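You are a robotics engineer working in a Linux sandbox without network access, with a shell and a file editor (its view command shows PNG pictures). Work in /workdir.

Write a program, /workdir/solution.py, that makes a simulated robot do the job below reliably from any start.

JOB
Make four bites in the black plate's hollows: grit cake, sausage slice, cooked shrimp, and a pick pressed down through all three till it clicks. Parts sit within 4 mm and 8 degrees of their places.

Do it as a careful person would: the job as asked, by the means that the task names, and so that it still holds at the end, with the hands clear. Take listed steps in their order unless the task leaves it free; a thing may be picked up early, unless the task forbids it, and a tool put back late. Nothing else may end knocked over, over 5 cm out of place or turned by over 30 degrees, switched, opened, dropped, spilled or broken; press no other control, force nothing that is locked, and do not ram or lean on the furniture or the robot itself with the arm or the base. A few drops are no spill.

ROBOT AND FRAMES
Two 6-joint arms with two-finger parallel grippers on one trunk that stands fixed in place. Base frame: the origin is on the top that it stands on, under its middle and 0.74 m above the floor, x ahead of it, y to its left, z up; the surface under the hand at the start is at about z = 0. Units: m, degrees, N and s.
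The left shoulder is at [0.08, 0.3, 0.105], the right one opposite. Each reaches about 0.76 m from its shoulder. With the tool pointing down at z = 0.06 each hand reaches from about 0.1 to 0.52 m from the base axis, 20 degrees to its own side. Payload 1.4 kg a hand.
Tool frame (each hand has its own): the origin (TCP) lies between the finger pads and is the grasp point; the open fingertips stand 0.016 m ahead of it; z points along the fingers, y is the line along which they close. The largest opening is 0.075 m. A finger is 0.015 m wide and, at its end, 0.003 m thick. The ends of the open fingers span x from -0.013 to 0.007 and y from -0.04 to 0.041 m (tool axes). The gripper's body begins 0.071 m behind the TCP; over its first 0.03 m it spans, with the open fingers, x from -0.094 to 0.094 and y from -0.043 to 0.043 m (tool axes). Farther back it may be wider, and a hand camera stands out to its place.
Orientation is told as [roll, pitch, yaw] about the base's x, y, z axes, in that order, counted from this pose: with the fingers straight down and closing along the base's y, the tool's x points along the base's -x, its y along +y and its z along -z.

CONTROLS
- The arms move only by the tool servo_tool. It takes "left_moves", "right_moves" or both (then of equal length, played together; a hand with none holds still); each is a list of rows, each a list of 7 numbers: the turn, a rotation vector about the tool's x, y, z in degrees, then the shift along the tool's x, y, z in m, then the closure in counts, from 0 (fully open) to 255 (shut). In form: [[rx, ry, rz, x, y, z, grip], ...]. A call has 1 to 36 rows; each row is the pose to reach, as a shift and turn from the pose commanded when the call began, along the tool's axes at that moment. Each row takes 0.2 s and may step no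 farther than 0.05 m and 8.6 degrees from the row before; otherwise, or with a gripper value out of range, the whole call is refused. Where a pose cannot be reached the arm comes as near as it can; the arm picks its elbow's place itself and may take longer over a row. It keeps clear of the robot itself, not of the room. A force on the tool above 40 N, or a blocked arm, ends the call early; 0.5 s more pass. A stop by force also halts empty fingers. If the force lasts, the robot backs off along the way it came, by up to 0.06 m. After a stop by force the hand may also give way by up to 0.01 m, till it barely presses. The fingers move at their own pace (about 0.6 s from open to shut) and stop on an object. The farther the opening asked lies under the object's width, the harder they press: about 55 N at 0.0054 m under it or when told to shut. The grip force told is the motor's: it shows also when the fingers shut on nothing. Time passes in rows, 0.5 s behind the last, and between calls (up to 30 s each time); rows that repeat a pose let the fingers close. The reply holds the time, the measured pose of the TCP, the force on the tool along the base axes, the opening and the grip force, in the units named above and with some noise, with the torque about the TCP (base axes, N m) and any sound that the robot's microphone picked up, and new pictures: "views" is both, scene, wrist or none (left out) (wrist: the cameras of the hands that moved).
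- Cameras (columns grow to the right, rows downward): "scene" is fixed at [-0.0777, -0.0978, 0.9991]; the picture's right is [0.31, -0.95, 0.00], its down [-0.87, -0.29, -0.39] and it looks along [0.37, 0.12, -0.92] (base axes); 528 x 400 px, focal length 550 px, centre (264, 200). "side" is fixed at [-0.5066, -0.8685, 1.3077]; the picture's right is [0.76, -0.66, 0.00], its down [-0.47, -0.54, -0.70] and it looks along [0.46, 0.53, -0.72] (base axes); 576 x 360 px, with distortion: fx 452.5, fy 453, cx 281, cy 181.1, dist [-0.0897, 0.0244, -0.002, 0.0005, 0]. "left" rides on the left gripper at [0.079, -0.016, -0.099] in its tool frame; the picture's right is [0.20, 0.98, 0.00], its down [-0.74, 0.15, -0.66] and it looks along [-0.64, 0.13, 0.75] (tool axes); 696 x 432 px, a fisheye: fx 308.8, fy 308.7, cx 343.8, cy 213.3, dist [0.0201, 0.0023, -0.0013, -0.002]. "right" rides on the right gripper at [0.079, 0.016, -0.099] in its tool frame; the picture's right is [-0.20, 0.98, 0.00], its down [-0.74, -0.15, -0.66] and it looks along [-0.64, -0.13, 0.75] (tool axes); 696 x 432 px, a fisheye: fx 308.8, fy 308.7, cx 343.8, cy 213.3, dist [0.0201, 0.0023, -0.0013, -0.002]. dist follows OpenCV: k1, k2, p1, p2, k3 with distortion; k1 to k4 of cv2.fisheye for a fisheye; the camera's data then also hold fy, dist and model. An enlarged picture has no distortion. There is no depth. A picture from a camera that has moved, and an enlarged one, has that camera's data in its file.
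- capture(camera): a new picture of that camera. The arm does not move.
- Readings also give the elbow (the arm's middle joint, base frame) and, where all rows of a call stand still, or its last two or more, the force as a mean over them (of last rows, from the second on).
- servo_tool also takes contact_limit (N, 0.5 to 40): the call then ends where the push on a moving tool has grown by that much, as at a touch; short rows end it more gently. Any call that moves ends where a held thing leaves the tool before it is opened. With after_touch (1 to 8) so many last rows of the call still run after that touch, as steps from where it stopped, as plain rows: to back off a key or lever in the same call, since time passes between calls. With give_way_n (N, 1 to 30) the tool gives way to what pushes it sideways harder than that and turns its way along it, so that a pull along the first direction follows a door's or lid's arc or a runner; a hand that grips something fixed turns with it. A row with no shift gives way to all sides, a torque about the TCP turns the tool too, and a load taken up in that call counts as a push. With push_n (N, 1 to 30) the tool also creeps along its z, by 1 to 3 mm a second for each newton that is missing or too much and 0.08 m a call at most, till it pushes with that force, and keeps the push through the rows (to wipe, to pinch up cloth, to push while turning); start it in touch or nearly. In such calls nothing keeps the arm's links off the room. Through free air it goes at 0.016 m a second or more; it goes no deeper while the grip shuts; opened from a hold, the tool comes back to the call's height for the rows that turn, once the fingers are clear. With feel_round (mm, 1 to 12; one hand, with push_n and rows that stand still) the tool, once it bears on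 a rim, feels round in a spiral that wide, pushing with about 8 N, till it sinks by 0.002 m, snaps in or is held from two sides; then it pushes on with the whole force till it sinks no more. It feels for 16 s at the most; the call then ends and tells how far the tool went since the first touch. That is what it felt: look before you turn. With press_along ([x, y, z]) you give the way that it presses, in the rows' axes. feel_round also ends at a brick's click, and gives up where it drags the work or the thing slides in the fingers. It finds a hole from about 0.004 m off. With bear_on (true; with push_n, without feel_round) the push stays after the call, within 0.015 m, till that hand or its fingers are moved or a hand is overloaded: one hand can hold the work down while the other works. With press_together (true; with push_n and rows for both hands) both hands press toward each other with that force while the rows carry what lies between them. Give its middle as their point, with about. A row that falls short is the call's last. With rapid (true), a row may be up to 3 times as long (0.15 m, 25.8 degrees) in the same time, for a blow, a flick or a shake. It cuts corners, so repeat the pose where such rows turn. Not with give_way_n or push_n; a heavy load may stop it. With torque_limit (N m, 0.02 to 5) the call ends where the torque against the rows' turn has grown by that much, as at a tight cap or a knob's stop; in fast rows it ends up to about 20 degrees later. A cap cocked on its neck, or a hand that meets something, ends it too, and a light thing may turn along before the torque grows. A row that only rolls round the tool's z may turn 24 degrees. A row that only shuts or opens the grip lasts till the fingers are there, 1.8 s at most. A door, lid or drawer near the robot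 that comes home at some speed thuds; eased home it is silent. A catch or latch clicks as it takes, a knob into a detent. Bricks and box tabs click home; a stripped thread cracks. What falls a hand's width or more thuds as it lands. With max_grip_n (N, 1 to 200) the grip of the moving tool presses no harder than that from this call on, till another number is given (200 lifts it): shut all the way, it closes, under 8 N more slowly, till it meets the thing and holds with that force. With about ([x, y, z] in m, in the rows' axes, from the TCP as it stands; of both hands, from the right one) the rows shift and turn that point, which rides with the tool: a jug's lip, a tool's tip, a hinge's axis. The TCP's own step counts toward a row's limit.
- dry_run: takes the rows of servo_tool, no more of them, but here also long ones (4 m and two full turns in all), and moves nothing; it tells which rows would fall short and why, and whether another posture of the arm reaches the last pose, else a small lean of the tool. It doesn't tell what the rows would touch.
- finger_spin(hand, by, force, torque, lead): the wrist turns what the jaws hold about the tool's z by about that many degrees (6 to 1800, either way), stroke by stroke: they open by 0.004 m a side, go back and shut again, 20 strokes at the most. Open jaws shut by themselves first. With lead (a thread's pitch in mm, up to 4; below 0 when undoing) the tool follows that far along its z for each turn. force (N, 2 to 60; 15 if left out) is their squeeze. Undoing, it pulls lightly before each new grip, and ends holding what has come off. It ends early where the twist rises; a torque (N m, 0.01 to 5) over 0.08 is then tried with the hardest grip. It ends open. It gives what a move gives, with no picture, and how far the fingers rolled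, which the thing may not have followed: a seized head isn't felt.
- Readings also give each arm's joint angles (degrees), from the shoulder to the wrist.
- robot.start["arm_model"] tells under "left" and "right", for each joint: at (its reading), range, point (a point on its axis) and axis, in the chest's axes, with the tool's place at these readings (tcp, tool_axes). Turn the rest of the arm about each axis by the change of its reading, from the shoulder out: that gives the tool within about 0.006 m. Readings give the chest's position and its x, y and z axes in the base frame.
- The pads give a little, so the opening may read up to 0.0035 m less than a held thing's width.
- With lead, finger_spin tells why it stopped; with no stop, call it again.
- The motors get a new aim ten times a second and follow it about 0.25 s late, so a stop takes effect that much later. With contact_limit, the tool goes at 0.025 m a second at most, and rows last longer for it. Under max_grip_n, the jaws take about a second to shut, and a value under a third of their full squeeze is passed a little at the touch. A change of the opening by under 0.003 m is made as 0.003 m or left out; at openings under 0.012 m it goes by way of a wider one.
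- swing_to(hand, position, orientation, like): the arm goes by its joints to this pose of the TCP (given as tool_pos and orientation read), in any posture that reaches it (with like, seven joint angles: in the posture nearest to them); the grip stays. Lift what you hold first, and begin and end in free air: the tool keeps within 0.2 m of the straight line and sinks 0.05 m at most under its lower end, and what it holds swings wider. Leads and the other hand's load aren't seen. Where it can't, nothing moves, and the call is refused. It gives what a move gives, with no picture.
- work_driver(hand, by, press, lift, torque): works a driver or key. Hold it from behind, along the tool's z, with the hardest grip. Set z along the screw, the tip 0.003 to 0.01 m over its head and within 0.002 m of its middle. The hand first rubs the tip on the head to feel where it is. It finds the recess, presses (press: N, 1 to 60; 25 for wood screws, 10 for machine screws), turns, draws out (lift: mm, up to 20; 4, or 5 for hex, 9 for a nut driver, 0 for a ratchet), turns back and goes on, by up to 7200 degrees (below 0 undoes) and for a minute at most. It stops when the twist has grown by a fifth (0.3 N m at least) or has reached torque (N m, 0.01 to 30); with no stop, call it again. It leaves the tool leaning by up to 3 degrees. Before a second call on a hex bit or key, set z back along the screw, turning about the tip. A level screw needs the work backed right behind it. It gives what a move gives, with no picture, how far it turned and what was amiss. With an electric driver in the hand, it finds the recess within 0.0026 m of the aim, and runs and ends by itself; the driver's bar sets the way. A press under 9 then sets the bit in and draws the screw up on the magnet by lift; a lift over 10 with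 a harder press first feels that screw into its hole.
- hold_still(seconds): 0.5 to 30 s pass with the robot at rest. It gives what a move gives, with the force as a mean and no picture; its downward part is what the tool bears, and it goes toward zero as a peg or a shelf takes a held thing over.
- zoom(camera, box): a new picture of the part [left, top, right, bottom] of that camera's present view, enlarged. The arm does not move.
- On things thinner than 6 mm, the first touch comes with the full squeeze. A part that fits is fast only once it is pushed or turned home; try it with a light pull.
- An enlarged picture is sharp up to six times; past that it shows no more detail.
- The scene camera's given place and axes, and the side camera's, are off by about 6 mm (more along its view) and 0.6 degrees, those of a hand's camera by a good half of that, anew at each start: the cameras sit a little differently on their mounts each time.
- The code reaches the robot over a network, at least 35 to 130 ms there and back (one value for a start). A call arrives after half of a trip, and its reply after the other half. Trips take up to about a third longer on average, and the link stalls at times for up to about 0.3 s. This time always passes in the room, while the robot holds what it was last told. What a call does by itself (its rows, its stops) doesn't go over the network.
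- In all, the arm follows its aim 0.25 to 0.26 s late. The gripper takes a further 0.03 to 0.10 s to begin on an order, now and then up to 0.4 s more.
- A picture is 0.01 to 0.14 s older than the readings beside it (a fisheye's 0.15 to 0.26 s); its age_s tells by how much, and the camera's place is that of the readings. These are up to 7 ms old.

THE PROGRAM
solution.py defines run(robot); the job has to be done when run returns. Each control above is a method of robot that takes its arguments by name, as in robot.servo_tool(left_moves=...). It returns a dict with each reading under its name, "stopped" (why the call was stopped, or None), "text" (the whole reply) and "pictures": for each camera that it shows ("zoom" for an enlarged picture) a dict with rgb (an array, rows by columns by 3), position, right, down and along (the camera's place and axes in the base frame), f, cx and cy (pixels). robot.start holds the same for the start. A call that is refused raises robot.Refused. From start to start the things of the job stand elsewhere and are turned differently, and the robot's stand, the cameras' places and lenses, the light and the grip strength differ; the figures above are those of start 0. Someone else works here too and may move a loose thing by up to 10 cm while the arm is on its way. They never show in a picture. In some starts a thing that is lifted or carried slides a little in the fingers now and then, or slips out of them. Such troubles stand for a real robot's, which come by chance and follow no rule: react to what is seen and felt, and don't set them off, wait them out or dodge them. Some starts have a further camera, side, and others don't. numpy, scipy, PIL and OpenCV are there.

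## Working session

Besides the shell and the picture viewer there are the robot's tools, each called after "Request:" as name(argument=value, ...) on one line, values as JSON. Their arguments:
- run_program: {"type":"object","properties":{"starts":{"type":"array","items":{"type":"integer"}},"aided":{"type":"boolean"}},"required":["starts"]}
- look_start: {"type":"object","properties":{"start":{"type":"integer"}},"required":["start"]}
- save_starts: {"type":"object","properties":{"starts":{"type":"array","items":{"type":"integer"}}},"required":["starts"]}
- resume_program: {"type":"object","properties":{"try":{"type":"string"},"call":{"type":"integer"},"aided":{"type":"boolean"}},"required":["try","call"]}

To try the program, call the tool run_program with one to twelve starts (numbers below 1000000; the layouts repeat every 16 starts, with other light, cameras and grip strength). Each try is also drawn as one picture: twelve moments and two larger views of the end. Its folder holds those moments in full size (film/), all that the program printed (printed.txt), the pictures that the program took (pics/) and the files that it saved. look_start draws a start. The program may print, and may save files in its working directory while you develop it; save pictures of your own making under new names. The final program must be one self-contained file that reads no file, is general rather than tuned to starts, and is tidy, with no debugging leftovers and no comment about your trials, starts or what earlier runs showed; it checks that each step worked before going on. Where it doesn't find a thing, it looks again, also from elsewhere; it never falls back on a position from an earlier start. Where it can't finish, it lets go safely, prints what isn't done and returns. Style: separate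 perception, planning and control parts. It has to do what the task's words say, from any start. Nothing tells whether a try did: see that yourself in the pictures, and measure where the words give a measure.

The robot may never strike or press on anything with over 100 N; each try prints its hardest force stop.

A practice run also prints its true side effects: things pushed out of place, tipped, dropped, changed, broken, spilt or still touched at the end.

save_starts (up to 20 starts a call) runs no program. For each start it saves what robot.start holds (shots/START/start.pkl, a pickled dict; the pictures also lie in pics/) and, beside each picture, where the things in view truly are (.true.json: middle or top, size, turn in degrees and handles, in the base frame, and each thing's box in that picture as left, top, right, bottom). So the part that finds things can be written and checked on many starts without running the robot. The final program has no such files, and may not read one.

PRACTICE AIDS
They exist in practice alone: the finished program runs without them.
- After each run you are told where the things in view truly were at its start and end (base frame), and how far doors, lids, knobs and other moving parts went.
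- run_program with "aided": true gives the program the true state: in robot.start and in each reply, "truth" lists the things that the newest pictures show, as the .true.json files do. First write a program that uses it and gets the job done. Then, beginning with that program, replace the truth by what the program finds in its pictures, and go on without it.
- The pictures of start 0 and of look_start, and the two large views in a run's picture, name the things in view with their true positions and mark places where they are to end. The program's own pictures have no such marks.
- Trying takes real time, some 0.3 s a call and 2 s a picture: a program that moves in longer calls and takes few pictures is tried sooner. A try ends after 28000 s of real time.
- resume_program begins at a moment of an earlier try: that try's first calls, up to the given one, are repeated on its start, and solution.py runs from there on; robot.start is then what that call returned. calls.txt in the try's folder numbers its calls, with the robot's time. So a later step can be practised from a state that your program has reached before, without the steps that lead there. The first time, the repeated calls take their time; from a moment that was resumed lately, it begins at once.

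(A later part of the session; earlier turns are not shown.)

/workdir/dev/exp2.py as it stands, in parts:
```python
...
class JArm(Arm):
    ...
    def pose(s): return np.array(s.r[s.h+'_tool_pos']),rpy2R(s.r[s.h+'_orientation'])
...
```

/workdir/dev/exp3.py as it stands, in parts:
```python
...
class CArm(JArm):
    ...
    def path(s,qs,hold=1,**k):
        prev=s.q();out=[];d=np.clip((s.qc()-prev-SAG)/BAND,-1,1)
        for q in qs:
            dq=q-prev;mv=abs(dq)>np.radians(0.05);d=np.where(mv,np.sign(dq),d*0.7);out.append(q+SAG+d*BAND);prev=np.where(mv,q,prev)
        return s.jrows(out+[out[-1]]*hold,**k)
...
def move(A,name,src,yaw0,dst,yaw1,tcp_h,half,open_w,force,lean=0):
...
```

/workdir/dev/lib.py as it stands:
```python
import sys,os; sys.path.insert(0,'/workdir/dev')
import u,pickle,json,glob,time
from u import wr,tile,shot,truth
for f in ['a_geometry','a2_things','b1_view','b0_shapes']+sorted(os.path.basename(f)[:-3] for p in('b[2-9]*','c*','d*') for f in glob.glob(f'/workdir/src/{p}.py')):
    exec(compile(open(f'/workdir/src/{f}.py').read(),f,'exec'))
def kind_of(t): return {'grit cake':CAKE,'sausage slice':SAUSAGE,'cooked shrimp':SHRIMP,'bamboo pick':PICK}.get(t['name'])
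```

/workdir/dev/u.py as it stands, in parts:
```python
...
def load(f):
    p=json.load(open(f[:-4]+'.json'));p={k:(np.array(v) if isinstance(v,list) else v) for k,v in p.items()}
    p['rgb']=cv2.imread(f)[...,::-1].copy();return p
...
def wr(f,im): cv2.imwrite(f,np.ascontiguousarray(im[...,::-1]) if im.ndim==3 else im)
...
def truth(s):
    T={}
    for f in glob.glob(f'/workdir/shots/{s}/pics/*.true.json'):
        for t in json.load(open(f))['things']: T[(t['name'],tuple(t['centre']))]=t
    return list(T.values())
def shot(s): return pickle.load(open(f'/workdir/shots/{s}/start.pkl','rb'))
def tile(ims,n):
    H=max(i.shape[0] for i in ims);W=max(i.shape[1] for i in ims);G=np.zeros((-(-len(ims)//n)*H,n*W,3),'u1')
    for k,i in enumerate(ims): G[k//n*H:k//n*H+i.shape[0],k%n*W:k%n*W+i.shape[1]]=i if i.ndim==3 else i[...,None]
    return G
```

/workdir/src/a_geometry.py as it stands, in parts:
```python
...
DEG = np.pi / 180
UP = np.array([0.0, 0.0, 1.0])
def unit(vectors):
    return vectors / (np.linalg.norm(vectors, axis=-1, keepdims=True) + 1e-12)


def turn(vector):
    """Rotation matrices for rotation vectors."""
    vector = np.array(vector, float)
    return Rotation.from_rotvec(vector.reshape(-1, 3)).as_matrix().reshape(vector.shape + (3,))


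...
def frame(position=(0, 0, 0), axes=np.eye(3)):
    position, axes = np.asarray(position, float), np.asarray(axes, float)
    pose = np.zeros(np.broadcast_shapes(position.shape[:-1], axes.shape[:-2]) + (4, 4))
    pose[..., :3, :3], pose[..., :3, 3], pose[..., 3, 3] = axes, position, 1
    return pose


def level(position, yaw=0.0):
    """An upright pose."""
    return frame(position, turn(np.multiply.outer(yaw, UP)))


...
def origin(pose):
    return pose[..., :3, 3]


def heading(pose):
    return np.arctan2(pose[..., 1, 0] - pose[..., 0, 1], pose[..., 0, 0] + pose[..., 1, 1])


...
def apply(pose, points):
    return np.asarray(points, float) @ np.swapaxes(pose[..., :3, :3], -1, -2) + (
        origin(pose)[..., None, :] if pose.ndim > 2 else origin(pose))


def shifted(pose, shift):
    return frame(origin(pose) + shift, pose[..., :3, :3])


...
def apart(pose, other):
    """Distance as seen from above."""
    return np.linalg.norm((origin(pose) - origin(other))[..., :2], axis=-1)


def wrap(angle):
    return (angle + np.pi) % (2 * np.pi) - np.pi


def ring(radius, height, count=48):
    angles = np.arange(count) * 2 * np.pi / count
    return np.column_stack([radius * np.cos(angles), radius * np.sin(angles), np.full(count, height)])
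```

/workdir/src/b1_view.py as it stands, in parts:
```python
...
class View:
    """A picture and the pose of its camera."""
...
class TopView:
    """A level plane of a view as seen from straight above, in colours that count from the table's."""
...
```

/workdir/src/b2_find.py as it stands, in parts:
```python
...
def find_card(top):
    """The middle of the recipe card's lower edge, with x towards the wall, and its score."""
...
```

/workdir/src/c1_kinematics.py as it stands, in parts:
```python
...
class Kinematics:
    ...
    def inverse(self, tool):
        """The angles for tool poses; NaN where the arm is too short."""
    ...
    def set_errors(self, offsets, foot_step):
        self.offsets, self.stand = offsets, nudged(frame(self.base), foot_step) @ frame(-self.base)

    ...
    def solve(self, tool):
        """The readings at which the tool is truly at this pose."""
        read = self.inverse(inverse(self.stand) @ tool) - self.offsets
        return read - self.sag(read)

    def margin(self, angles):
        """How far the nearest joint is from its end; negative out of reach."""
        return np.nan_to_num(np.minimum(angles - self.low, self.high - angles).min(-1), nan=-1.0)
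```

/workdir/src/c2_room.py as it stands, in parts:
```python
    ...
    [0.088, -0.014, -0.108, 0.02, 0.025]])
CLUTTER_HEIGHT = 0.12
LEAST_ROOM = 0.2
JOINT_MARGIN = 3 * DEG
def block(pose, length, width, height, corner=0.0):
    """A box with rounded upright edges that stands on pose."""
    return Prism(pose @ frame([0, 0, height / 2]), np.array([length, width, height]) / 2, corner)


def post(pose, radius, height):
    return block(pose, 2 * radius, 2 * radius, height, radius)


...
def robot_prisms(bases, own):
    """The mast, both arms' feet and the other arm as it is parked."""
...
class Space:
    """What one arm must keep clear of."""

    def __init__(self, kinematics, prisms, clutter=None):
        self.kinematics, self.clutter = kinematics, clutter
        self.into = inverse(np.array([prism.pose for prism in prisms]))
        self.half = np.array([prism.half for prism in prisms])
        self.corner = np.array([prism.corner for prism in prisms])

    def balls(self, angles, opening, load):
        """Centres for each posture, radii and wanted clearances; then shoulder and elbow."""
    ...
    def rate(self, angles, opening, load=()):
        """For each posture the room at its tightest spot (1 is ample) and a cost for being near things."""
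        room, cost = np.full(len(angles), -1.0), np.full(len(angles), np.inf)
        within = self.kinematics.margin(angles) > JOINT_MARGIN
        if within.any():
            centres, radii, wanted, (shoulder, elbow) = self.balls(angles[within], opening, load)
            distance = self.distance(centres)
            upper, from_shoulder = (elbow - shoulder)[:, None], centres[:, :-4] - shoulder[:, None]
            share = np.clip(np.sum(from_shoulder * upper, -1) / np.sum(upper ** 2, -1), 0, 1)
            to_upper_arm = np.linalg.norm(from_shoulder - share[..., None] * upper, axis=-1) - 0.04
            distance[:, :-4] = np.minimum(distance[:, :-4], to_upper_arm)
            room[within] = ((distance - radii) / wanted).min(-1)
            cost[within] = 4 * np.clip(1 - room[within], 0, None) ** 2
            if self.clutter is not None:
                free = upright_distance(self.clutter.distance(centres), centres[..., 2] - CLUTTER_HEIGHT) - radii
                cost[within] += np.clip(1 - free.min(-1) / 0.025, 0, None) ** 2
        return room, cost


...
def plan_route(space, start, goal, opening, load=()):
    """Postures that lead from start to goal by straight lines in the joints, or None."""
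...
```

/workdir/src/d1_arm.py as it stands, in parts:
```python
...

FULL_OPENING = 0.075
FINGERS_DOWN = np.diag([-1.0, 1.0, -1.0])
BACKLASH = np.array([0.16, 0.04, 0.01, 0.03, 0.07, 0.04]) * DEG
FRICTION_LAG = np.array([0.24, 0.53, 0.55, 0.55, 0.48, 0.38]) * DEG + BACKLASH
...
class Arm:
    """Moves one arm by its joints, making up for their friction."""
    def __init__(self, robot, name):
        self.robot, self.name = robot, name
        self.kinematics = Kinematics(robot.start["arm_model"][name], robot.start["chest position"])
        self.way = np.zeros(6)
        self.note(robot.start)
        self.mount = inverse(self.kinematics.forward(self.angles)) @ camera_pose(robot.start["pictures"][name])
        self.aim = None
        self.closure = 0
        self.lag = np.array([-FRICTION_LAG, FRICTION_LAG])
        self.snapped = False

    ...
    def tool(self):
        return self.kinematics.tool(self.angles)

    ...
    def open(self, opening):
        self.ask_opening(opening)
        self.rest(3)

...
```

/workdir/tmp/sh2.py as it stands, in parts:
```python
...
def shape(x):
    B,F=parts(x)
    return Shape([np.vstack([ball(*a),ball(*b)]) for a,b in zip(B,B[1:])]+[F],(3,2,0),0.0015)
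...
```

View /workdir/tmp/a.png

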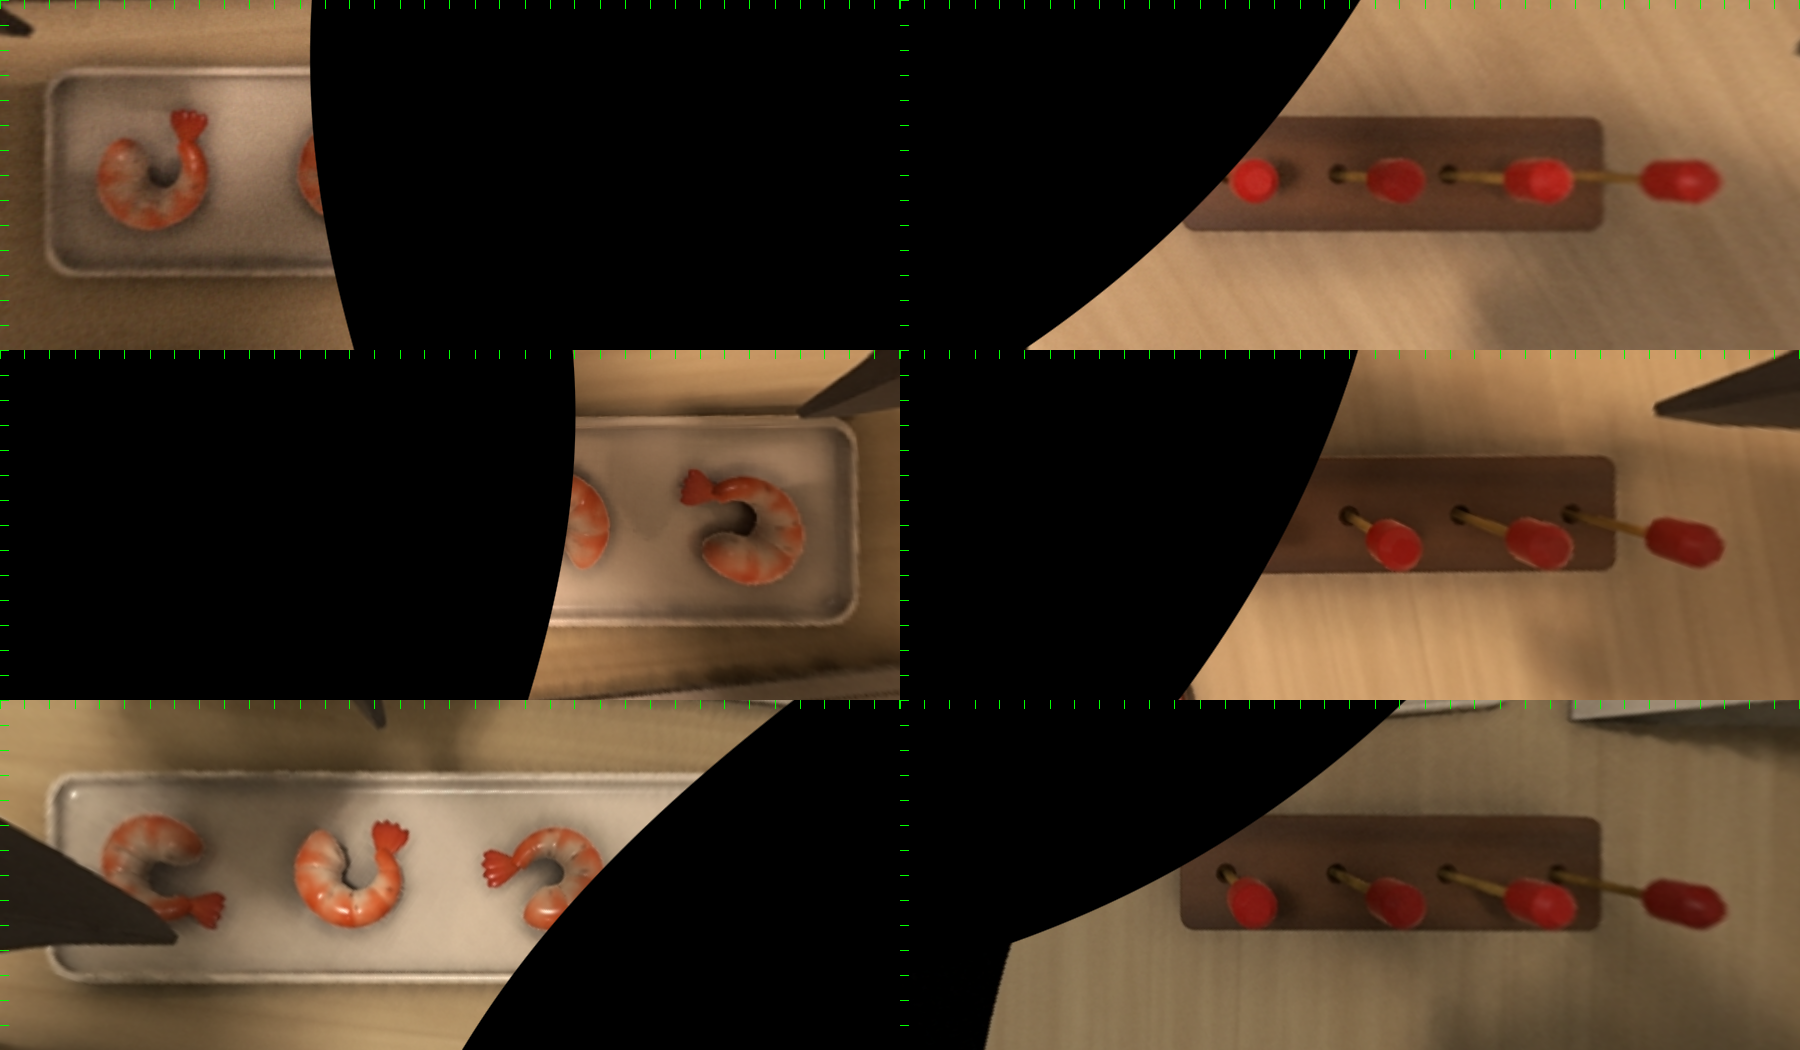

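```bash
cd /workdir && tail -42 runs/010_start0/solution.py; tail -32 runs/010_start0/printed.txt | cut -c1-220
```

```text
    def grip(s,w,n=3,**k):
        r=s.rows([(s.p,s.R)]*n,g=int(np.clip((0.0749-w)/0.0002955,0,255)) if w>0 else 255,**k)
        print('  grip',w,r[s.h+'_opening'],r[s.h+'_grasp_force'],r['clock']);return r
    def thing(s,name,near,tag=''):
        r=s.cap(tag=tag);T=[t for t in r['truth'] if name in t['name']]
        t=min(T,key=lambda t:np.linalg.norm(np.array(t['centre'])-near))
        print('  ',tag,name,t['centre'],t['yaw'],t['tilt'],t['foot_top_z'],'tcp',s.true()[0].round(4),'F',s.r[s.h+'_ft_force'],s.r[s.h+'_opening'],s.r[s.h+'_grasp_force']);return t
def move(A,name,src,yaw0,dst,yaw1,tcp_h,half,open_w,force,lean=0):
    R=grip_R(yaw0,lean);src=np.array(src);dst=np.array(dst)
    g=src+[0,0,tcp_h]
    A.jgo(np.r_[g[:2],0.10],R,g=int((0.0749-open_w)/0.0002955));A.lin(g+[0,0,0.035],R,0.02);A.settle(g+[0,0,0.035],R);A.thing(name,src,'look')
    A.lin(g,R);A.settle(g,R);A.thing(name,src,'down')
    A.grip(0,n=8,max_grip_n=force);A.thing(name,src,'shut')
    A.lin(np.r_[g[:2],0.09],R,0.012);t=A.thing(name,A.true()[0],'lifted')
    R=grip_R(yaw1,lean);g=dst+[0,0,tcp_h]
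    A.jgo(np.r_[g[:2],0.10],R);t=A.thing(name,A.true()[0],'over')
    for hv in(0.025,0.008,0.005):
        p=A.true()[0]+dst+[0,0,half+hv]-t['centre'];A.lin(p,R);A.settle(p,R);t=A.thing(name,A.true()[0],'hover')
    A.zoom(A.h,[200,20,500,320])
    p=A.true()[0]+dst+[0,0,half-0.001]-t['centre'];A.lin(p,R,0.003);A.thing(name,p,'set')
    A.grip(open_w,n=4);A.thing(name,p,'open')
    A.lin(np.r_[p[:2],0.09],R,0.012);return A.thing(name,p,'after')
def run(robot):
  try:
    if 'arm_model' not in robot.start: robot.start['arm_model']=pickle.load(open('/workdir/shots/0/start.pkl','rb'))['arm_model']
    A=JArm(robot,'right');A.__class__=CArm;A.dq=DQ['right'];A.g=255
    L=pickle.load(open('/workdir/runs/008_start0/log.pkl','rb'))
    l=[l for l in L if l['r'].get('clock')==robot.start['clock']][0];A.p=l['p'];A.R=l['R']
    H=np.array([0.2797,0.128,0]);A.thing('pick',H+[0,0,.05],'in')
    p0,R0_=A.pose();p0=p0+[0.0012,-0.001,0];KS=np.array([80,150,70,40,20,10.])
    corr=np.zeros(3);cr=np.zeros(3)
    for F in(3,6,9,12,15,18,21,24,27,30,33):
        p,R=A.pose()
        if F>3:
            corr[:2]+=0.6*(p0-p)[:2];cr+=0.4*turn_vector(R0_@R.T)
        q=A.K.inverse(np.r_[p0[:2],p[2]-0.001]+corr,turn(cr)@R0_);tau=A.K.jacobian(q)[:3].T@[0,0,-F]
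        qc=q+tau/KS+np.clip(tau/0.5,-1,1)*BAND
        a=A.qc();r=A.jrows([a+(qc-a)*t for t in(.33,.66,1,1,1)])
        print(F,r['clock'],r['right_mean force'],'dq',np.degrees(A.qc()-A.q()).round(2),'err',((A.pose()[0]-p0)*1e3).round(1),np.degrees(turn_vector(A.pose()[1]@R0_.T)).round(1));A.thing('pick',H+[0,0,.05],'in')
        if 'click' in r['text']: print(r['text']);print(r.keys());break
    A.zoom('right',[200,20,500,320])
  finally: save()
   in pick [0.28, 0.129, 0.051] -83.0 1 [0.012, 0.091] tcp [0.2785 0.1334 0.089 ] F [2.6, 3.7, 0.8] 0.0125 27.2
3 141.2 [-1.66, -3.88, 1.73] dq [-0.09  1.19  0.88  0.64 -0.15 -0.07] err [-0.3  0.3 -1.4] [ 0.  -0.1 -0. ]
   in pick [0.28, 0.129, 0.051] -83.0 1 [0.012, 0.09] tcp [0.2794 0.1327 0.0876] F [-2.6, -5.2, 1.1] 0.0125 27.7
  !! rows ['heard: snap'] None
6 142.8 [2.32, 4.44, 8.25] dq [-0.11  1.76  1.53  0.97 -0.25 -0.18] err [-0.3 -0.2 -2.9] [-0.  -0.1 -0.1]
   in pick [0.28, 0.128, 0.05] -83.0 1 [0.011, 0.089] tcp [0.2794 0.1321 0.0861] F [1.4, 3.1, 8.5] 0.0125 27.0
9 144.5 [1.03, 2.39, 9.58] dq [-0.07  2.52  2.14  1.32 -0.21 -0.18] err [-0.2 -0.5 -3.2] [ 0.1 -0.  -0.1]
   in pick [0.28, 0.128, 0.05] -83.0 0 [0.011, 0.089] tcp [0.2794 0.1318 0.0858] F [1.5, 1.7, 9.7] 0.0125 27.8
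12 146.1 [2.26, 4.92, 12.76] dq [-0.08  3.64  1.78  2.38 -0.24 -0.21] err [-0.5 -0.9 -3.7] [ 0.3 -0.1 -0.1]
   in pick [0.279, 0.128, 0.05] -83.0 0 [0.011, 0.089] tcp [0.2791 0.1314 0.0853] F [1.4, 3.3, 12.3] 0.0125 27.0
15 147.8 [-1.06, -1.45, 11.19] dq [-0.05  4.43  2.03  2.7  -0.16 -0.21] err [-0.7 -1.3 -4.5] [ 0.1  0.  -0.1]
   in pick [0.279, 0.128, 0.05] -83.0 0 [0.011, 0.089] tcp [0.2789 0.131  0.0845] F [-1.0, -3.3, 10.8] 0.0125 28.1
18 149.4 [-1.75, -3.01, 11.68] dq [-0.02  4.89  2.7   2.75 -0.15 -0.22] err [-0.5 -1.2 -6.3] [-0.1  0.2 -0.1]
   in pick [0.28, 0.128, 0.05] -79.0 0 [0.011, 0.089] tcp [0.2791 0.131  0.0827] F [-2.8, -5.0, 11.2] 0.0125 26.8
21 151.1 [-0.94, -2.19, 15.72] dq [-0.08  5.45  3.68  2.59 -0.13 -0.2 ] err [-1.  -0.7 -6.9] [-0.1  0.2  0. ]
   in pick [0.28, 0.128, 0.05] -79.0 0 [0.011, 0.089] tcp [0.2786 0.1315 0.0821] F [-2.0, -4.7, 14.9] 0.0125 26.9
24 152.8 [-2.58, -4.61, 16.41] dq [-0.1   6.28  3.9   3.03 -0.13 -0.21] err [-1.  -0.9 -7.6] [-0.   0.1  0. ]
   in pick [0.28, 0.128, 0.05] -78.0 0 [0.011, 0.089] tcp [0.2786 0.1313 0.0814] F [-2.7, -4.4, 16.5] 0.0125 26.7
27 154.4 [-2.33, -3.62, 19.56] dq [-0.07  7.15  4.11  3.48 -0.01 -0.16] err [-0.9 -1.  -8.1] [0.1 0.2 0.1]
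   in pick [0.28, 0.128, 0.05] -78.0 0 [0.011, 0.089] tcp [0.2787 0.1312 0.0809] F [-1.8, -2.8, 19.3] 0.0125 26.6
30 156.1 [-1.26, -2.03, 22.12] dq [-0.1   7.64  4.7   3.45  0.02 -0.17] err [-1.4 -1.4 -9.9] [-0.3  0.3  0.1]
   in pick [0.28, 0.129, 0.05] -78.0 0 [0.011, 0.089] tcp [0.2782 0.1308 0.0791] F [-0.8, -2.4, 22.1] 0.0125 27.5
33 157.8 [-0.13, 1.33, 26.51] dq [-0.13  8.52  5.1   3.64  0.04 -0.17] err [ -1.6  -1.6 -10.9] [-0.2  0.3  0.1]
   in pick [0.28, 0.129, 0.05] -78.0 0 [0.011, 0.089] tcp [0.2779 0.1305 0.0781] F [-0.1, 2.5, 26.2] 0.0125 27.1
```

```bash
cd /workdir && cat > src/a2_things.py <<'E'


@dataclass(frozen=True)
class Kind:
    name: str
    radius: float
    height: float
    seat: float  # the height of its underside in a finished bite
    width: float  # the grip's opening on it
    force: float  # of the grip, in N
    clearance: float  # of the fingertips over its underside
    lift: float  # how far it goes straight up and down
    lean: float  # of the hand, where there is a choice


CAKE = Kind("grit cake", 0.026, 0.020, 0.007, 0.048, 3.5, 0.0075, 0.045, 5 * DEG)
SAUSAGE = Kind("sausage slice", 0.021, 0.010, 0.027, 0.039, 3.0, 0.0025, 0.045, 5 * DEG)
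SHRIMP = Kind("shrimp", 0.022, 0.015, 0.037, 0.039, 3.5, 0.002, 0.045, 5 * DEG)
PICK = Kind("pick", 0.007, 0.078, 0.011, 0.013, 40.0, 0.059, 0.056, 15 * DEG)
KINDS = (CAKE, SAUSAGE, SHRIMP, PICK)

# The recipe card's steps: which part goes into which hollows, counted from the left.
STEPS = [(CAKE, (0, 1, 2, 3)), *[(kind, hollows) for hollows in ((0,), (1, 2, 3)) for kind in KINDS[1:]]]
SHRIMP_TURN = 119 * DEG  # of its open side from the plate's x, as the card draws it

PLATE_SIZE = np.array([0.324, 0.092, 0.012])
PLATE_CORNER = 0.0203
HOLLOWS = np.array([[x, 0, 0] for x in (-0.117, -0.039, 0.039, 0.117)])  # the plate's x points to the robot's right
HOLLOW_RADIUS = 0.0295
HOLE_RADIUS = 0.0033
TRAY_FLOOR = 0.004
HOLDER_FLOOR, HOLDER_TOP, HOLDER_RADIUS = 0.005, 0.03, 0.032
PICK_HEAD = 0.069  # its middle, from the tip
CARD_WIDTH, CARD_LENGTH, CARD_LEAN = 0.43, 0.30, 30 * DEG
WALL_BEHIND_CARD = 0.19

FULL_OPENING = 0.075
FINGERS_DOWN = np.diag([-1.0, 1.0, -1.0])


@dataclass(eq=False)
class Part:
    kind: Kind
    pose: np.ndarray
    score: float = 0.0
E
python3 - <<'E'
s=open('/workdir/src/d1_arm.py').read()
s=s.replace("FULL_OPENING = 0.075\nFINGERS_DOWN = np.diag([-1.0, 1.0, -1.0])\n","")
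open('/workdir/src/d1_arm.py','w').write(s)
s=open('/workdir/src/c2_room.py').read()
s=s.replace("CLUTTER_HEIGHT = 0.12\n","").replace("prisms, clutter=None):\n        self.kinematics, self.clutter = kinematics, clutter","prisms):\n        self.kinematics = kinematics")
a=s.index("            if self.clutter is not None");b=s.index("        return room, cost")
s=s[:a]+s[b:]
open('/workdir/src/c2_room.py','w').write(s)
E
cat > src/c3_world.py <<'E'


class World:
    """What is known of the table. The parts of a bite have their poses in their hollow's frame."""

    def __init__(self, arms):
        self.bases = [kinematics.base for kinematics in arms]
        self.plate, self.card = None, None
        self.loose, self.holder = [], []
        self.bites = [[] for _ in HOLLOWS]

    def site(self, hollow):
        return self.plate @ frame(HOLLOWS[hollow])

    def stack(self, hollow):
        return [Part(part.kind, self.site(hollow) @ part.pose) for part in self.bites[hollow]]

    def placed(self):
        return [part for hollow in range(len(HOLLOWS)) for part in self.stack(hollow)]

    def lacking(self, kind):
        return [hollow for hollow, bite in enumerate(self.bites) if len(bite) <= KINDS.index(kind)]

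    def goal(self, kind, hollow):
        """A sausage slice and a pick go over the holes beneath them, the others in the hollow's middle."""
        holes = [origin(part.pose) for part in self.bites[hollow][:2] if kind in (SAUSAGE, PICK)] or [UP]
        return self.site(hollow) @ level([*np.mean(holes, axis=0)[:2], kind.seat], SHRIMP_TURN)

    def carry_over(self, correction):
        self.plate, self.card = correction @ self.plate, correction @ self.card
        self.holder = [correction @ pose for pose in self.holder]
        for part in self.loose:
            part.pose = correction @ part.pose

    def space(self, kinematics, but=None, slack=0.003):
        """The room for an arm, with all that is loose taken as wider by slack."""
        card = self.card @ frame([0.01, 0, 0], turn([0, CARD_LEAN, 0]))
        prisms = [block(card, 0.03 + 2 * slack, CARD_WIDTH + 0.03 + 2 * slack, CARD_LENGTH),
                  block(self.card @ frame([WALL_BEHIND_CARD + 0.5, 0, 0]), 1, 3, 1),
                  block(self.plate, *PLATE_SIZE, PLATE_CORNER)]
        prisms += [post(pose, HOLDER_RADIUS + slack, HOLDER_TOP) for pose in self.holder]
        prisms += [post(part.pose, part.kind.radius + slack, part.kind.height) for part in self.loose if part is not but]
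        prisms += [post(part.pose, part.kind.radius, part.kind.height) for part in self.placed()]
        return Space(kinematics, prisms + robot_prisms(self.bases, kinematics.base))
E
cat > src/c4_moves.py <<'E'


LEANS = np.array([-30, -20, -10, 0, 7, 15, 22, 30, 38, 46]) * DEG
SPINS = np.arange(0, 360, 10) * DEG
PAD_POINT = np.array([-0.001, 0, 0.012])  # in tool axes; it meets the part's axis
SHRIMP_MIDDLE = np.array([0.0008, 0.0019, 0])
SHRIMP_PINCH = 65 * DEG  # the line along which it is closed on best
PLAY_TO_TAKE, PLAY_TO_LEAVE = 0.018, 0.012  # of the open fingers
NO_WAY = 100.0

# An arm takes a part with the tool at grip, in the part's frame; it goes to a hollow, or first to a spot on the table.
Move = namedtuple("Move", "cost arm part grip hollow spot")


def grips(kind):
    """The tool's poses on a part, for each lean and spin."""
    axes = turn(np.outer(SPINS, UP)) @ turn(np.outer(-LEANS, [0, 1, 0]))[:, None] @ FINGERS_DOWN
    lowest = (axes @ (FINGER * [1, 0, 1] - PAD_POINT).T)[..., 2, :].min(-1)
    return frame(np.multiply.outer(kind.clearance - lowest, UP) - axes @ PAD_POINT + SHRIMP_MIDDLE * (kind is SHRIMP), axes)


def grip_costs(kind):
    costs = ((LEANS[:, None] - kind.lean) / (30 * DEG)) ** 2 + 0 * SPINS
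    if kind is SHRIMP:
        askew = abs(wrap(2 * (SPINS + 90 * DEG - SHRIMP_PINCH))) / 2
        costs += np.where(askew < 26 * DEG, (askew / (25 * DEG)) ** 2, np.inf)
    return costs


def hover(tool, kind):
    """Above this pose of the tool, and so far on that the camera sees past a held part."""
    ahead = unit(np.cross(tool[..., :3, 1], UP))
    lean = np.sum(ahead * tool[..., :3, 2], -1, keepdims=True)
    return shifted(tool, kind.lift * UP + np.clip(0.012 - 0.06 * lean, 0, None) * ahead)


def posture_costs(space, tools, kind, play):
    """What it costs to have the hand at these poses and above them: nearness to things and to the arm's limits."""
    total = 0
    for poses in (tools, hover(tools, kind)):
        angles = space.kinematics.solve(poses).reshape(-1, 6)
        room, cost = space.rate(angles, kind.width + play)
        ease = np.minimum(space.kinematics.margin(angles), np.nan_to_num(angles[:, 2]) - 15 * DEG)
        cost += np.clip(1 - ease / (15 * DEG), 0, None) ** 2 + 0.5 * angles[:, 4] ** 2 + 0.02 * angles[:, 5] ** 2
        total = total + np.where((room > LEAST_ROOM) & (ease > 5 * DEG), cost, np.inf)
    return total.reshape(tools.shape[:-2])


def best_grip(kind, taking, leaving):
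    """The cheapest grip that serves at both ends, and its cost. A round part may be left at any spin."""
    costs = grip_costs(kind) + taking + (leaving if kind is SHRIMP else leaving.min(1, keepdims=True))
    return min(costs.min(), NO_WAY), grips(kind)[np.unravel_index(costs.argmin(), costs.shape)]


def choose_move(world, arms, kind, hollows, busy=None):
    """The next part for one of these hollows, chosen so that the other hollows can be served as well."""
    parts = [part for part in world.loose if part.kind is kind]
    lacking = world.lacking(kind)[:len(parts)]
    moves = {}
    for arm in arms:
        space = world.space(arm.kinematics)
        leaving = [posture_costs(space, world.goal(kind, hollow) @ grips(kind), kind, PLAY_TO_LEAVE) for hollow in lacking]
        for row, part in enumerate(parts):
            taking = posture_costs(world.space(arm.kinematics, part), part.pose @ grips(kind), kind, PLAY_TO_TAKE)
            for column, hollow in enumerate(lacking):
                cost, grip = best_grip(kind, taking, leaving[column])
                if (row, column) not in moves or cost < moves[row, column].cost:
                    moves[row, column] = Move(cost, arm, part, grip, hollow, None)
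    costs = np.array([moves[pair].cost for pair in sorted(moves)]).reshape(len(parts), len(lacking))
    paired = [moves[pair] for pair in zip(*linear_sum_assignment(costs))]
    return min((move for move in paired if move.hollow in hollows), default=None,
               key=lambda move: move.cost + (move.arm is not busy))


def choose_relay(world, arms, move, spots):
    """Where no grip takes a part to its hollow: the best move to a spot from which one does."""
    part, kind = move.part, move.part.kind
    spaces = [world.space(arm.kinematics, part) for arm in arms]

    def tables(pose, play):
        return [posture_costs(space, pose @ grips(kind), kind, play) for space in spaces]

    taking, leaving = tables(part.pose, PLAY_TO_TAKE), tables(world.goal(kind, move.hollow), PLAY_TO_LEAVE)
    best = move
    for spot in [origin(part.pose), *spots]:
        between = tables(level(spot), PLAY_TO_TAKE)
        for steps in range(0, len(SPINS), 2 if kind is SHRIMP else len(SPINS)):
            turned = np.roll(between, -steps, axis=2)
            onward = min(best_grip(kind, *ends)[0] for ends in zip(turned, leaving))
            for arm, *ends in zip(arms, taking, turned):
                cost, grip = best_grip(kind, *ends)
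                if cost + onward < best.cost:
                    best = Move(cost + onward, arm, part, grip, None, level(spot, SPINS[steps]))
    return best


def choose_release(space, kind, goal, in_hand):
    """The goal, spun to suit the arm if the part is round; None if the arm cannot leave it there."""
    goals = goal @ level([0, 0, 0], SPINS[:1] if kind is SHRIMP else SPINS)
    costs = posture_costs(space, goals @ inverse(in_hand), kind, PLAY_TO_LEAVE)
    return goals[costs.argmin()] if np.isfinite(costs.min()) else None


def load_balls(kind, in_hand):
    """Balls that stand in for a held part."""
    radius = min(kind.radius, kind.height / 2)
    heights = np.linspace(radius, kind.height - radius, int(np.ceil(kind.height / radius / 2)))
    centres = np.unique(np.vstack([ring(kind.radius - radius, height, 8) for height in heights]), axis=0)
    return [[*centre, radius, 0.012] for centre in apply(in_hand, centres)]


def calibration_postures(space, plate, count=7):
    """Postures, as unlike each other as may be, from which the hand's camera sees much of the plate."""
    kinematics, chance = space.kinematics, np.random.default_rng(0)
    along, distance, lean, side, spin = chance.uniform(
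        [-0.12, 0.08, -10 * DEG, -20 * DEG, -90 * DEG], [0.12, 0.16, 30 * DEG, 20 * DEG, 90 * DEG], (400, 5)).T
    points = apply(plate, np.outer(along, [1, 0, 0]) + PLATE_SIZE[2] * UP)
    azimuth = np.arctan2(*(points - kinematics.base).T[1::-1])
    axes = Rotation.from_euler("ZYXZ", np.column_stack([azimuth, -lean, side, spin])).as_matrix() @ FINGERS_DOWN
    postures = kinematics.solve(frame(points - distance[:, None] * axes[:, :, 2], axes))
    postures = postures[(space.rate(postures, FULL_OPENING)[0] > 1) & (postures[:, 2] > 25 * DEG)]
    if len(postures) < count:
        return postures
    scaled = postures / postures.std(0)
    chosen = [np.linalg.norm(scaled - scaled.mean(0), axis=1).argmin()]
    while len(chosen) < count:
        chosen.append(np.linalg.norm(scaled[:, None] - scaled[chosen], axis=2).min(1).argmax())
    return postures[sorted(chosen, key=lambda index: postures[index, 5])]
E
cat > tmp/plan.py <<'E'
import sys; sys.path.insert(0,"/workdir/dev")
from lib import *
cv2.setNumThreads(1)
for s in map(int,sys.argv[1:]):
    class R: start=shot(s)
    arms=[Arm(R,h) for h in('right','left')];W=World([a.kinematics for a in arms]);T=truth(s)+truth(s+16)+truth(s+32);t0=time.time()
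    for a in arms: a.kinematics.set_errors(USUAL_ERRORS[:6],USUAL_ERRORS[6:12])
    pl=[t for t in T if 'plate' in t['name']][0];W.plate=level([*pl['centre'][:2],0],pl['yaw']*DEG)
    cs=[find_card(TopView(View(shot(k)['pictures']['scene']),0.0)) for k in(s,s+16,s+32)];W.card=max(cs,key=lambda c:c[1]*(origin(c[0])[0]>0.3))[0]
    for t in T:
        k=kind_of(t);p=level([*t['centre'][:2],t['foot_top_z'][0]],t['yaw']*DEG)
        if k and all(apart(p,q.pose)>0.02 for q in W.loose): W.loose.append(Part(k,p))
    P=[p for p in W.loose if p.kind is PICK]
    if len(P)==3:
        P.sort(key=lambda p:origin(p.pose)@[1,.3,0]);d=origin(P[2].pose)-origin(P[1].pose);W.loose.append(Part(PICK,shifted(P[2].pose,d)))
    W.holder=[shifted(p.pose,-0.005*UP) for p in W.loose if p.kind is PICK]
    out=[];busy=None
    for kind,hs in STEPS:
        for _ in range(8):
            op=[h for h in hs if len(W.bites[h])==KINDS.index(kind)]
            if not op:break
            m=choose_move(W,arms,kind,op,busy)
            if m is None: out.append('none');break
            if m.cost>=NO_WAY:
                spots=[np.array([x,y,0]) for x in np.arange(.1,.41,.05) for y in np.arange(-.2,.21,.05)];sp=W.space(arms[0].kinematics)
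                spots=[p for p in spots if sp.distance(p+[[0,0,.006]]*np.ones((9,1))+np.vstack([ring(.035,0,8),[0,0,0]])).min()>0.0055]
                m=choose_relay(W,arms,m,spots[::max(1,len(spots)//8)])
                if m.cost>=NO_WAY: out.append('FAIL');break
                m.part.pose=m.spot;out.append('RELAY%.1f'%m.cost);continue
            K=m.arm.kinematics;W.loose.remove(m.part);sp=W.space(K);ih=inverse(m.grip);g=choose_release(sp,kind,W.goal(kind,m.hollow),ih)
            r=plan_route(sp,K.solve(shifted(m.part.pose@m.grip,kind.lift*UP)),K.solve(hover(g@m.grip,kind)),kind.width,load_balls(kind,ih))
            W.bites[m.hollow].append(Part(kind,inverse(W.site(m.hollow))@g));busy=m.arm
            out.append('%s%s%d:%.1f/%d%s'%(kind.name[:2],m.arm.name[0].upper(),m.hollow,m.cost,round(np.arccos(-m.grip[2,2])/DEG),'' if r is not None else ' NOROUTE'))
    print(s,'%.0fs'%(time.time()-t0),[len(calibration_postures(W.space(a.kinematics,slack=.02),W.plate)) for a in arms],' '.join(out),flush=True)
E
export OMP_NUM_THREADS=1; python3 tmp/plan.py 0 1 2 3 4 5 6 7 > tmp/o1.txt 2>&1 & python3 tmp/plan.py 8 9 10 11 12 13 14 15 > tmp/o2.txt 2>&1; wait; cat tmp/o1.txt tmp/o2.txt
```

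```text
Traceback (most recent call last):
  File "/workdir/tmp/plan.py", line 34, in <module>
    print(s,'%.0fs'%(time.time()-t0),[len(calibration_postures(W.space(a.kinematics,slack=.02),W.plate)) for a in arms],' '.join(out),flush=True)
                                          ~~~~~~~~~~~~~~~~~~~~^^^^^^^^^^^^^^^^^^^^^^^^^^^^^^^^^^^^^^^^^
  File "c4_moves", line 119, in calibration_postures
  File "scipy/spatial/transform/_rotation.pyx", line 1413, in scipy.spatial.transform._rotation.Rotation.from_euler
ValueError: Expected axis specification to be a non-empty string of upto 3 characters, got ZYXZ
Traceback (most recent call last):
  File "/workdir/tmp/plan.py", line 34, in <module>
    print(s,'%.0fs'%(time.time()-t0),[len(calibration_postures(W.space(a.kinematics,slack=.02),W.plate)) for a in arms],' '.join(out),flush=True)
                                          ~~~~~~~~~~~~~~~~~~~~^^^^^^^^^^^^^^^^^^^^^^^^^^^^^^^^^^^^^^^^^
  File "c4_moves", line 119, in calibration_postures
  File "scipy/spatial/transform/_rotation.pyx", line 1413, in scipy.spatial.transform._rotation.Rotation.from_euler
ValueError: Expected axis specification to be a non-empty string of upto 3 characters, got ZYXZ
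```

```bash
cd /workdir && python3 - <<'E'
s=open('/workdir/src/c4_moves.py').read()
s=s.replace('''axes = Rotation.from_euler("ZYXZ", np.column_stack([azimuth, -lean, side, spin])).as_matrix() @ FINGERS_DOWN''','''axes = Rotation.from_euler("ZYX", np.column_stack([azimuth, -lean, side])).as_matrix() @ turn(np.outer(spin, UP)) @ FINGERS_DOWN''')
open('/workdir/src/c4_moves.py','w').write(s)
E
export OMP_NUM_THREADS=1; python3 tmp/plan.py 0 1 2 3 4 5 6 7 > tmp/o1.txt 2>&1 & python3 tmp/plan.py 8 9 10 11 12 13 14 15 > tmp/o2.txt 2>&1; wait; cat tmp/o1.txt tmp/o2.txt
```

```text
0 5s [7, 7] grL2:0.0/7 grL0:0.0/7 grL1:0.1/0 grR3:0.1/15 saL0:0.6/7 shL0:0.2/0 piR0:0.1/22 saR2:0.0/7 saL1:0.0/7 saR3:4.3/30 shR3:0.3/15 shR1:1.1/7 shL2:0.6/15 piR2:0.0/15 piR1:0.0/15 piR3:0.0/15
1 4s [7, 7] grR3:0.0/7 grL1:0.0/7 grL0:0.0/7 grL2:0.1/15 saL0:0.1/7 shL0:0.2/7 piR0:0.0/15 saR2:0.0/7 saR3:0.0/7 saL1:0.0/7 shR2:0.1/0 shR3:0.2/15 shR1:2.5/22 piR3:0.0/15 piR1:0.0/15 piR2:0.0/15
2 1s [0, 0] FAIL
3 5s [7, 7] grL1:0.0/7 grL0:0.0/7 grL3:0.0/7 grL2:0.1/0 saL0:0.7/10 shL0:0.1/0 piR0:0.1/22 saR3:1.0/10 saL2:0.1/7 saL1:3.4/0 shL2:0.1/7 shR3:0.1/7 shR1:0.7/0 piR3:0.0/15 piR1:0.0/15 piR2:0.1/15
4 4s [7, 7] grL0:0.0/7 grL1:0.1/15 grR3:0.1/7 grL2:3.0/46 saL0:0.0/7 shR0:2.3/15 piR0:0.1/22 saR2:0.0/7 saR3:0.9/10 FAIL shR3:0.1/7 shR2:3.2/7 piR3:0.0/15 piR2:0.0/15
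5 5s [7, 7] grL1:0.0/7 grL0:0.0/7 grL2:0.0/7 grL3:0.1/15 saL0:0.6/10 shL0:0.2/0 piL0:0.3/30 saL2:0.0/7 saL1:0.0/7 saR3:2.6/30 shL2:0.4/7 shL1:1.2/0 shR3:1.5/0 piR2:0.0/15 piR3:0.0/15 piR1:0.1/22
6 5s [7, 7] grL1:0.0/7 grL3:0.0/7 grL2:0.1/15 grL0:0.7/10 saL0:0.0/7 shL0:0.1/0 piL0:0.3/30 saL2:0.0/7 saL1:0.0/7 saR3:0.0/7 shL2:0.1/7 shL3:1.1/7 RELAY0.5 shL1:0.2/7 piL1:0.3/30 piR3:0.0/15 piR2:0.1/22
7 5s [7, 7] grL0:0.0/7 grL1:0.0/7 grR3:0.0/7 grR2:0.0/7 saL0:0.1/0 shL0:1.3/0 piR0:0.6/38 saR3:0.1/0 saL1:0.0/7 saL2:0.2/15 shL1:0.2/15 shL2:0.2/7 RELAY0.5 shL3:0.2/15 piR3:0.0/15 piR2:0.0/15 piR1:0.1/22
8 5s [7, 7] grL1:0.0/7 grL0:0.0/7 grL2:0.0/7 grL3:0.1/15 saL0:1.8/38 shL0:0.1/7 piR0:0.3/30 saR3:0.0/7 saL2:0.0/7 saL1:0.3/0 shL1:0.3/7 shR3:0.5/15 shR2:1.9/15 piR3:0.0/15 piR2:0.0/15 piR1:0.1/22
9 5s [7, 7] grL1:0.0/7 grL3:0.0/7 grL2:0.0/7 grL0:0.0/7 saL0:4.3/30 shL0:0.1/7 piL0:0.1/22 saL2:0.0/7 saL1:0.0/7 saR3:0.0/7 shL2:0.1/7 shL1:1.2/0 RELAY0.3 shL3:0.1/7 piL1:0.2/22 piR3:0.0/15 piR2:0.1/22
10 4s [7, 7] grL3:0.0/7 grL2:0.0/7 grL1:0.0/7 grL0:2.9/30 saL0:0.1/7 shL0:1.8/10 piL0:0.6/38 saL2:0.0/7 saL1:0.0/7 saR3:0.0/7 shL2:0.1/7 shL3:0.2/7 shL1:1.3/0 piR3:0.0/15 piR2:0.1/22 piR1:0.3/30
11 4s [7, 7] grR3:0.0/7 grL0:0.0/7 grL1:0.2/15 grL2:0.3/22 saL0:0.0/7 shL0:1.0/15 piR0:0.0/15 saR2:0.0/7 saL1:0.1/15 saR3:2.3/10 shR2:0.1/7 shR3:0.4/15 shR1:1.7/0 piR3:0.0/15 piR1:0.0/15 piR2:0.0/15
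12 5s [7, 7] grL2:0.0/7 grL3:0.0/7 grL1:0.0/7 grL0:4.8/46 saR0:2.5/10 shR0:0.2/15 piR0:0.0/15 saR2:0.0/7 saL3:0.0/7 saL1:0.8/22 shL3:0.2/0 shL2:0.2/7 shL1:0.3/15 piR2:0.0/15 piR1:0.0/15 piR3:0.9/38
13 4s [7, 7] grL0:0.0/7 grL1:0.1/7 grL2:0.3/22 grR3:0.2/15 saL0:0.0/7 shR0:2.2/15 piR0:0.0/15 saR2:0.0/7 saR3:0.0/7 saL1:0.1/15 shL1:0.6/15 shR2:0.3/15 shR3:0.6/22 piR1:0.0/15 piR3:0.0/15 piR2:0.0/15
14 4s [7, 7] grL0:0.0/7 grL2:0.0/7 grL1:0.0/7 grR3:0.0/7 saL0:0.0/7 shL0:0.2/15 piL0:0.2/22 saR2:0.1/7 saR1:0.1/15 saL3:1.6/38 shL1:0.4/7 shR3:0.7/22 shR2:2.6/7 piR3:0.0/15 piR2:0.0/15 piR1:0.1/22
15 5s [7, 7] grL1:0.0/7 grL2:0.0/7 grL3:0.0/7 grL0:0.1/0 FAIL saL2:0.0/7 saR3:0.1/0 FAIL shL2:0.2/7 shL3:0.2/0 piR3:0.0/15 piR2:0.0/15
```

```bash
cd /workdir && cat > tmp/plan2.py <<'E'
import sys; sys.path.insert(0,"/workdir/dev")
from lib import *
def world(s):
    class R: start=shot(s)
    arms=[Arm(R,h) for h in('right','left')];W=World([a.kinematics for a in arms]);T=truth(s)+truth(s+16)+truth(s+32)
    for a in arms: a.kinematics.set_errors(USUAL_ERRORS[:6],USUAL_ERRORS[6:12])
    pl=[t for t in T if 'plate' in t['name']][0];W.plate=level([*pl['centre'][:2],0],pl['yaw']*DEG)
    pics=[shot(k)['pictures']['scene'] for k in(s,s+16,s+32)]+[pickle.load(open(f,'rb'))[1]['pic'] for f in glob.glob(f'runs/01[78]_start{s}/log.pkl')]
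    cs=[find_card(TopView(View(p),0.0)) for p in pics];W.card=max(cs,key=lambda c:c[1]*(origin(c[0])[0]>0.35))[0]
    for t in T:
        k=kind_of(t);p=level([*t['centre'][:2],t['foot_top_z'][0]],t['yaw']*DEG)
        if k and all(apart(p,q.pose)>0.02 for q in W.loose): W.loose.append(Part(k,p))
    W.holder=[shifted(p.pose,-0.005*UP) for p in W.loose if p.kind is PICK]
    return arms,W
if __name__=='__main__':
  for s in range(16):
    arms,W=world(s);print(s,'card',origin(W.card)[:2].round(2),round(heading(W.card)/DEG),[sum(p.kind is k for p in W.loose) for k in KINDS])
    for p in W.loose:
        c=[(posture_costs(W.space(a.kinematics,p),p.pose@grips(p.kind),p.kind,PLAY_TO_TAKE)+grip_costs(p.kind)) for a in arms];i=np.argmin([x.min() for x in c]);
        if c[i].min()>1.5:
            a=min(arms,key=lambda a:np.linalg.norm(origin(p.pose)-a.kinematics.base)) if np.isinf(c[i].min()) else arms[i];K=a.kinematics;sp=W.space(K,p);tl=(p.pose@grips(p.kind)).reshape(-1,4,4)
            Q=K.solve(tl);Q2=K.solve(hover(tl,p.kind));room=np.minimum(sp.rate(Q,p.kind.width+PLAY_TO_TAKE)[0],sp.rate(Q2,p.kind.width+PLAY_TO_TAKE)[0]);ease=np.minimum(K.margin(Q),K.margin(Q2))
            j=c[i].argmin() if np.isfinite(c[i].min()) else np.argmax(room+10*(ease>3*DEG))
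            ce,ra,wa,_=sp.balls(Q[j][None],p.kind.width+PLAY_TO_TAKE,());d=(sp.distance(ce)-ra)[0];b=np.argmin(d/wa)
            print('  ',p.kind.name[:4],origin(p.pose)[:2],a.name,'r %.3f'%np.linalg.norm(origin(p.pose)-K.base),'cost %.1f'%c[i].min(),'lean',round(LEANS[j//36]/DEG),'room %.2f'%room[j],'ease %.0f'%(ease[j]/DEG),(Q[j]/DEG).round(),'ball',b,ce[0,b].round(3),'%.4f'%d[b])
E
python3 tmp/plan2.py
```

```text
0 card [0.49 0.  ] 3 [4, 4, 4, 3]
   saus [ 0.157 -0.295] right r 0.097 cost 4.0 lean -30 room 0.25 ease 12 [-40.  -0. 130.  77.  15. -29.] ball 32 [ 0.139 -0.283  0.156] 0.0062
1 card [ 0.48 -0.05] 0 [4, 4, 4, 3]
2 card [0.54 0.2 ] 0 [4, 4, 4, 3]
   grit [0.159 0.343] left r 0.108 cost 2.2 lean -20 room 0.39 ease 14 [ 54.  -8. 129.  76. -11.  33.] ball 31 [0.144 0.301 0.156] 0.0098
3 card [0.44 0.06] 0 [4, 4, 4, 3]
   saus [0.496 0.322] left r 0.436 cost 3.4 lean 0 room 0.31 ease 7 [ 8. 46. 51. 83.  0. 59.] ball 32 [0.474 0.235 0.127] 0.0077
4 card [ 0.51 -0.19] 0 [4, 4, 4, 3]
   grit [0.607 0.098] left r 0.583 cost 2.9 lean 46 room 0.59 ease 43 [-13.  52.  46.  49. -35. -41.] ball 31 [0.555 0.237 0.035] 0.0148
   saus [ 0.615 -0.477] right r 0.583 cost inf lean 46 room -0.41 ease 32 [-26.  58.  35.  59.  38.  51.] ball 11 [ 0.583 -0.433  0.119] -0.0101
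5 card [0.52 0.05] 0 [4, 4, 4, 3]
   saus [ 0.543 -0.212] right r 0.491 cost 1.9 lean 38 room 0.72 ease 40 [ 3. 38. 68. 53. 33. 54.] ball 25 [ 0.578 -0.214  0.117] 0.0179
6 card [0.55 0.06] 0 [4, 4, 4, 3]
7 card [0.54 0.06] 0 [4, 4, 4, 3]
8 card [0.49 0.05] 0 [4, 4, 4, 3]
   saus [0.53  0.321] left r 0.470 cost 1.8 lean 38 room 0.84 ease 29 [ 11.  39.  65.  63. -36. -69.] ball 26 [0.516 0.347 0.117] 0.0209
9 card [0.52 0.11] 0 [4, 4, 4, 3]
   saus [0.602 0.391] left r 0.550 cost 4.0 lean -30 room 0.26 ease 12 [ 22.  59.  36.  76. -29. 106.] ball 31 [0.601 0.369 0.156] 0.0065
10 card [0.52 0.09] 0 [4, 4, 4, 3]
   grit [0.608 0.382] left r 0.554 cost 2.1 lean -30 room 0.74 ease 10 [ 21.  59.  37.  76. -29. 108.] ball 31 [0.607 0.36  0.161] 0.0184
11 card [ 0.55 -0.11] 0 [4, 4, 4, 3]
   saus [ 0.132 -0.38 ] right r 0.108 cost 2.2 lean -10 room 0.30 ease 18 [-71. -18. 133.  73.   5. -38.] ball 32 [ 0.142 -0.312  0.141] 0.0075
12 card [0.51 0.09] -3 [4, 4, 4, 3]
   grit [0.601 0.357] left r 0.544 cost 5.1 lean 46 room 0.26 ease 17 [ 16.  57.  35.  73. -44. -69.] ball 25 [0.569 0.339 0.124] 0.0066
13 card [ 0.53 -0.08] 0 [4, 4, 4, 3]
14 card [0.55 0.  ] 0 [4, 4, 4, 3]
   saus [0.564 0.268] left r 0.505 cost 1.6 lean 38 room 0.83 ease 44 [  3.  38.  67.  49. -30. -47.] ball 16 [0.543 0.243 0.027] 0.0067
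15 card [0.45 0.11] 0 [4, 4, 4, 3]
   saus [-0.029  0.32 ] left r 0.091 cost inf lean -30 room 0.02 ease 11 [122.  -3. 131.  77.  15. -26.] ball 32 [-0.014  0.303  0.156] 0.0005
   saus [0.563 0.392] left r 0.511 cost 3.1 lean -30 room 0.42 ease 15 [ 24.  49.  55.  69. -29. 103.] ball 31 [0.562 0.37  0.156] 0.0105
```

```bash
cd /workdir && python3 - <<'E'
import sys; sys.path.insert(0,"/workdir/dev")
from lib import *
ims=[]
for s in(4,15,12):
    L=pickle.load(open(f'runs/018_start{s}/log.pkl','rb'));m=L[1]['more'][0]
    ims+=[cv2.resize(m[2]['rgb'],None,fx=1.45,fy=1.45),cv2.resize(m[3]['rgb'],None,fx=1.6,fy=1.6)]
wr('tmp/a.png',tile(ims,2))
E
```

```text
(no output)
```

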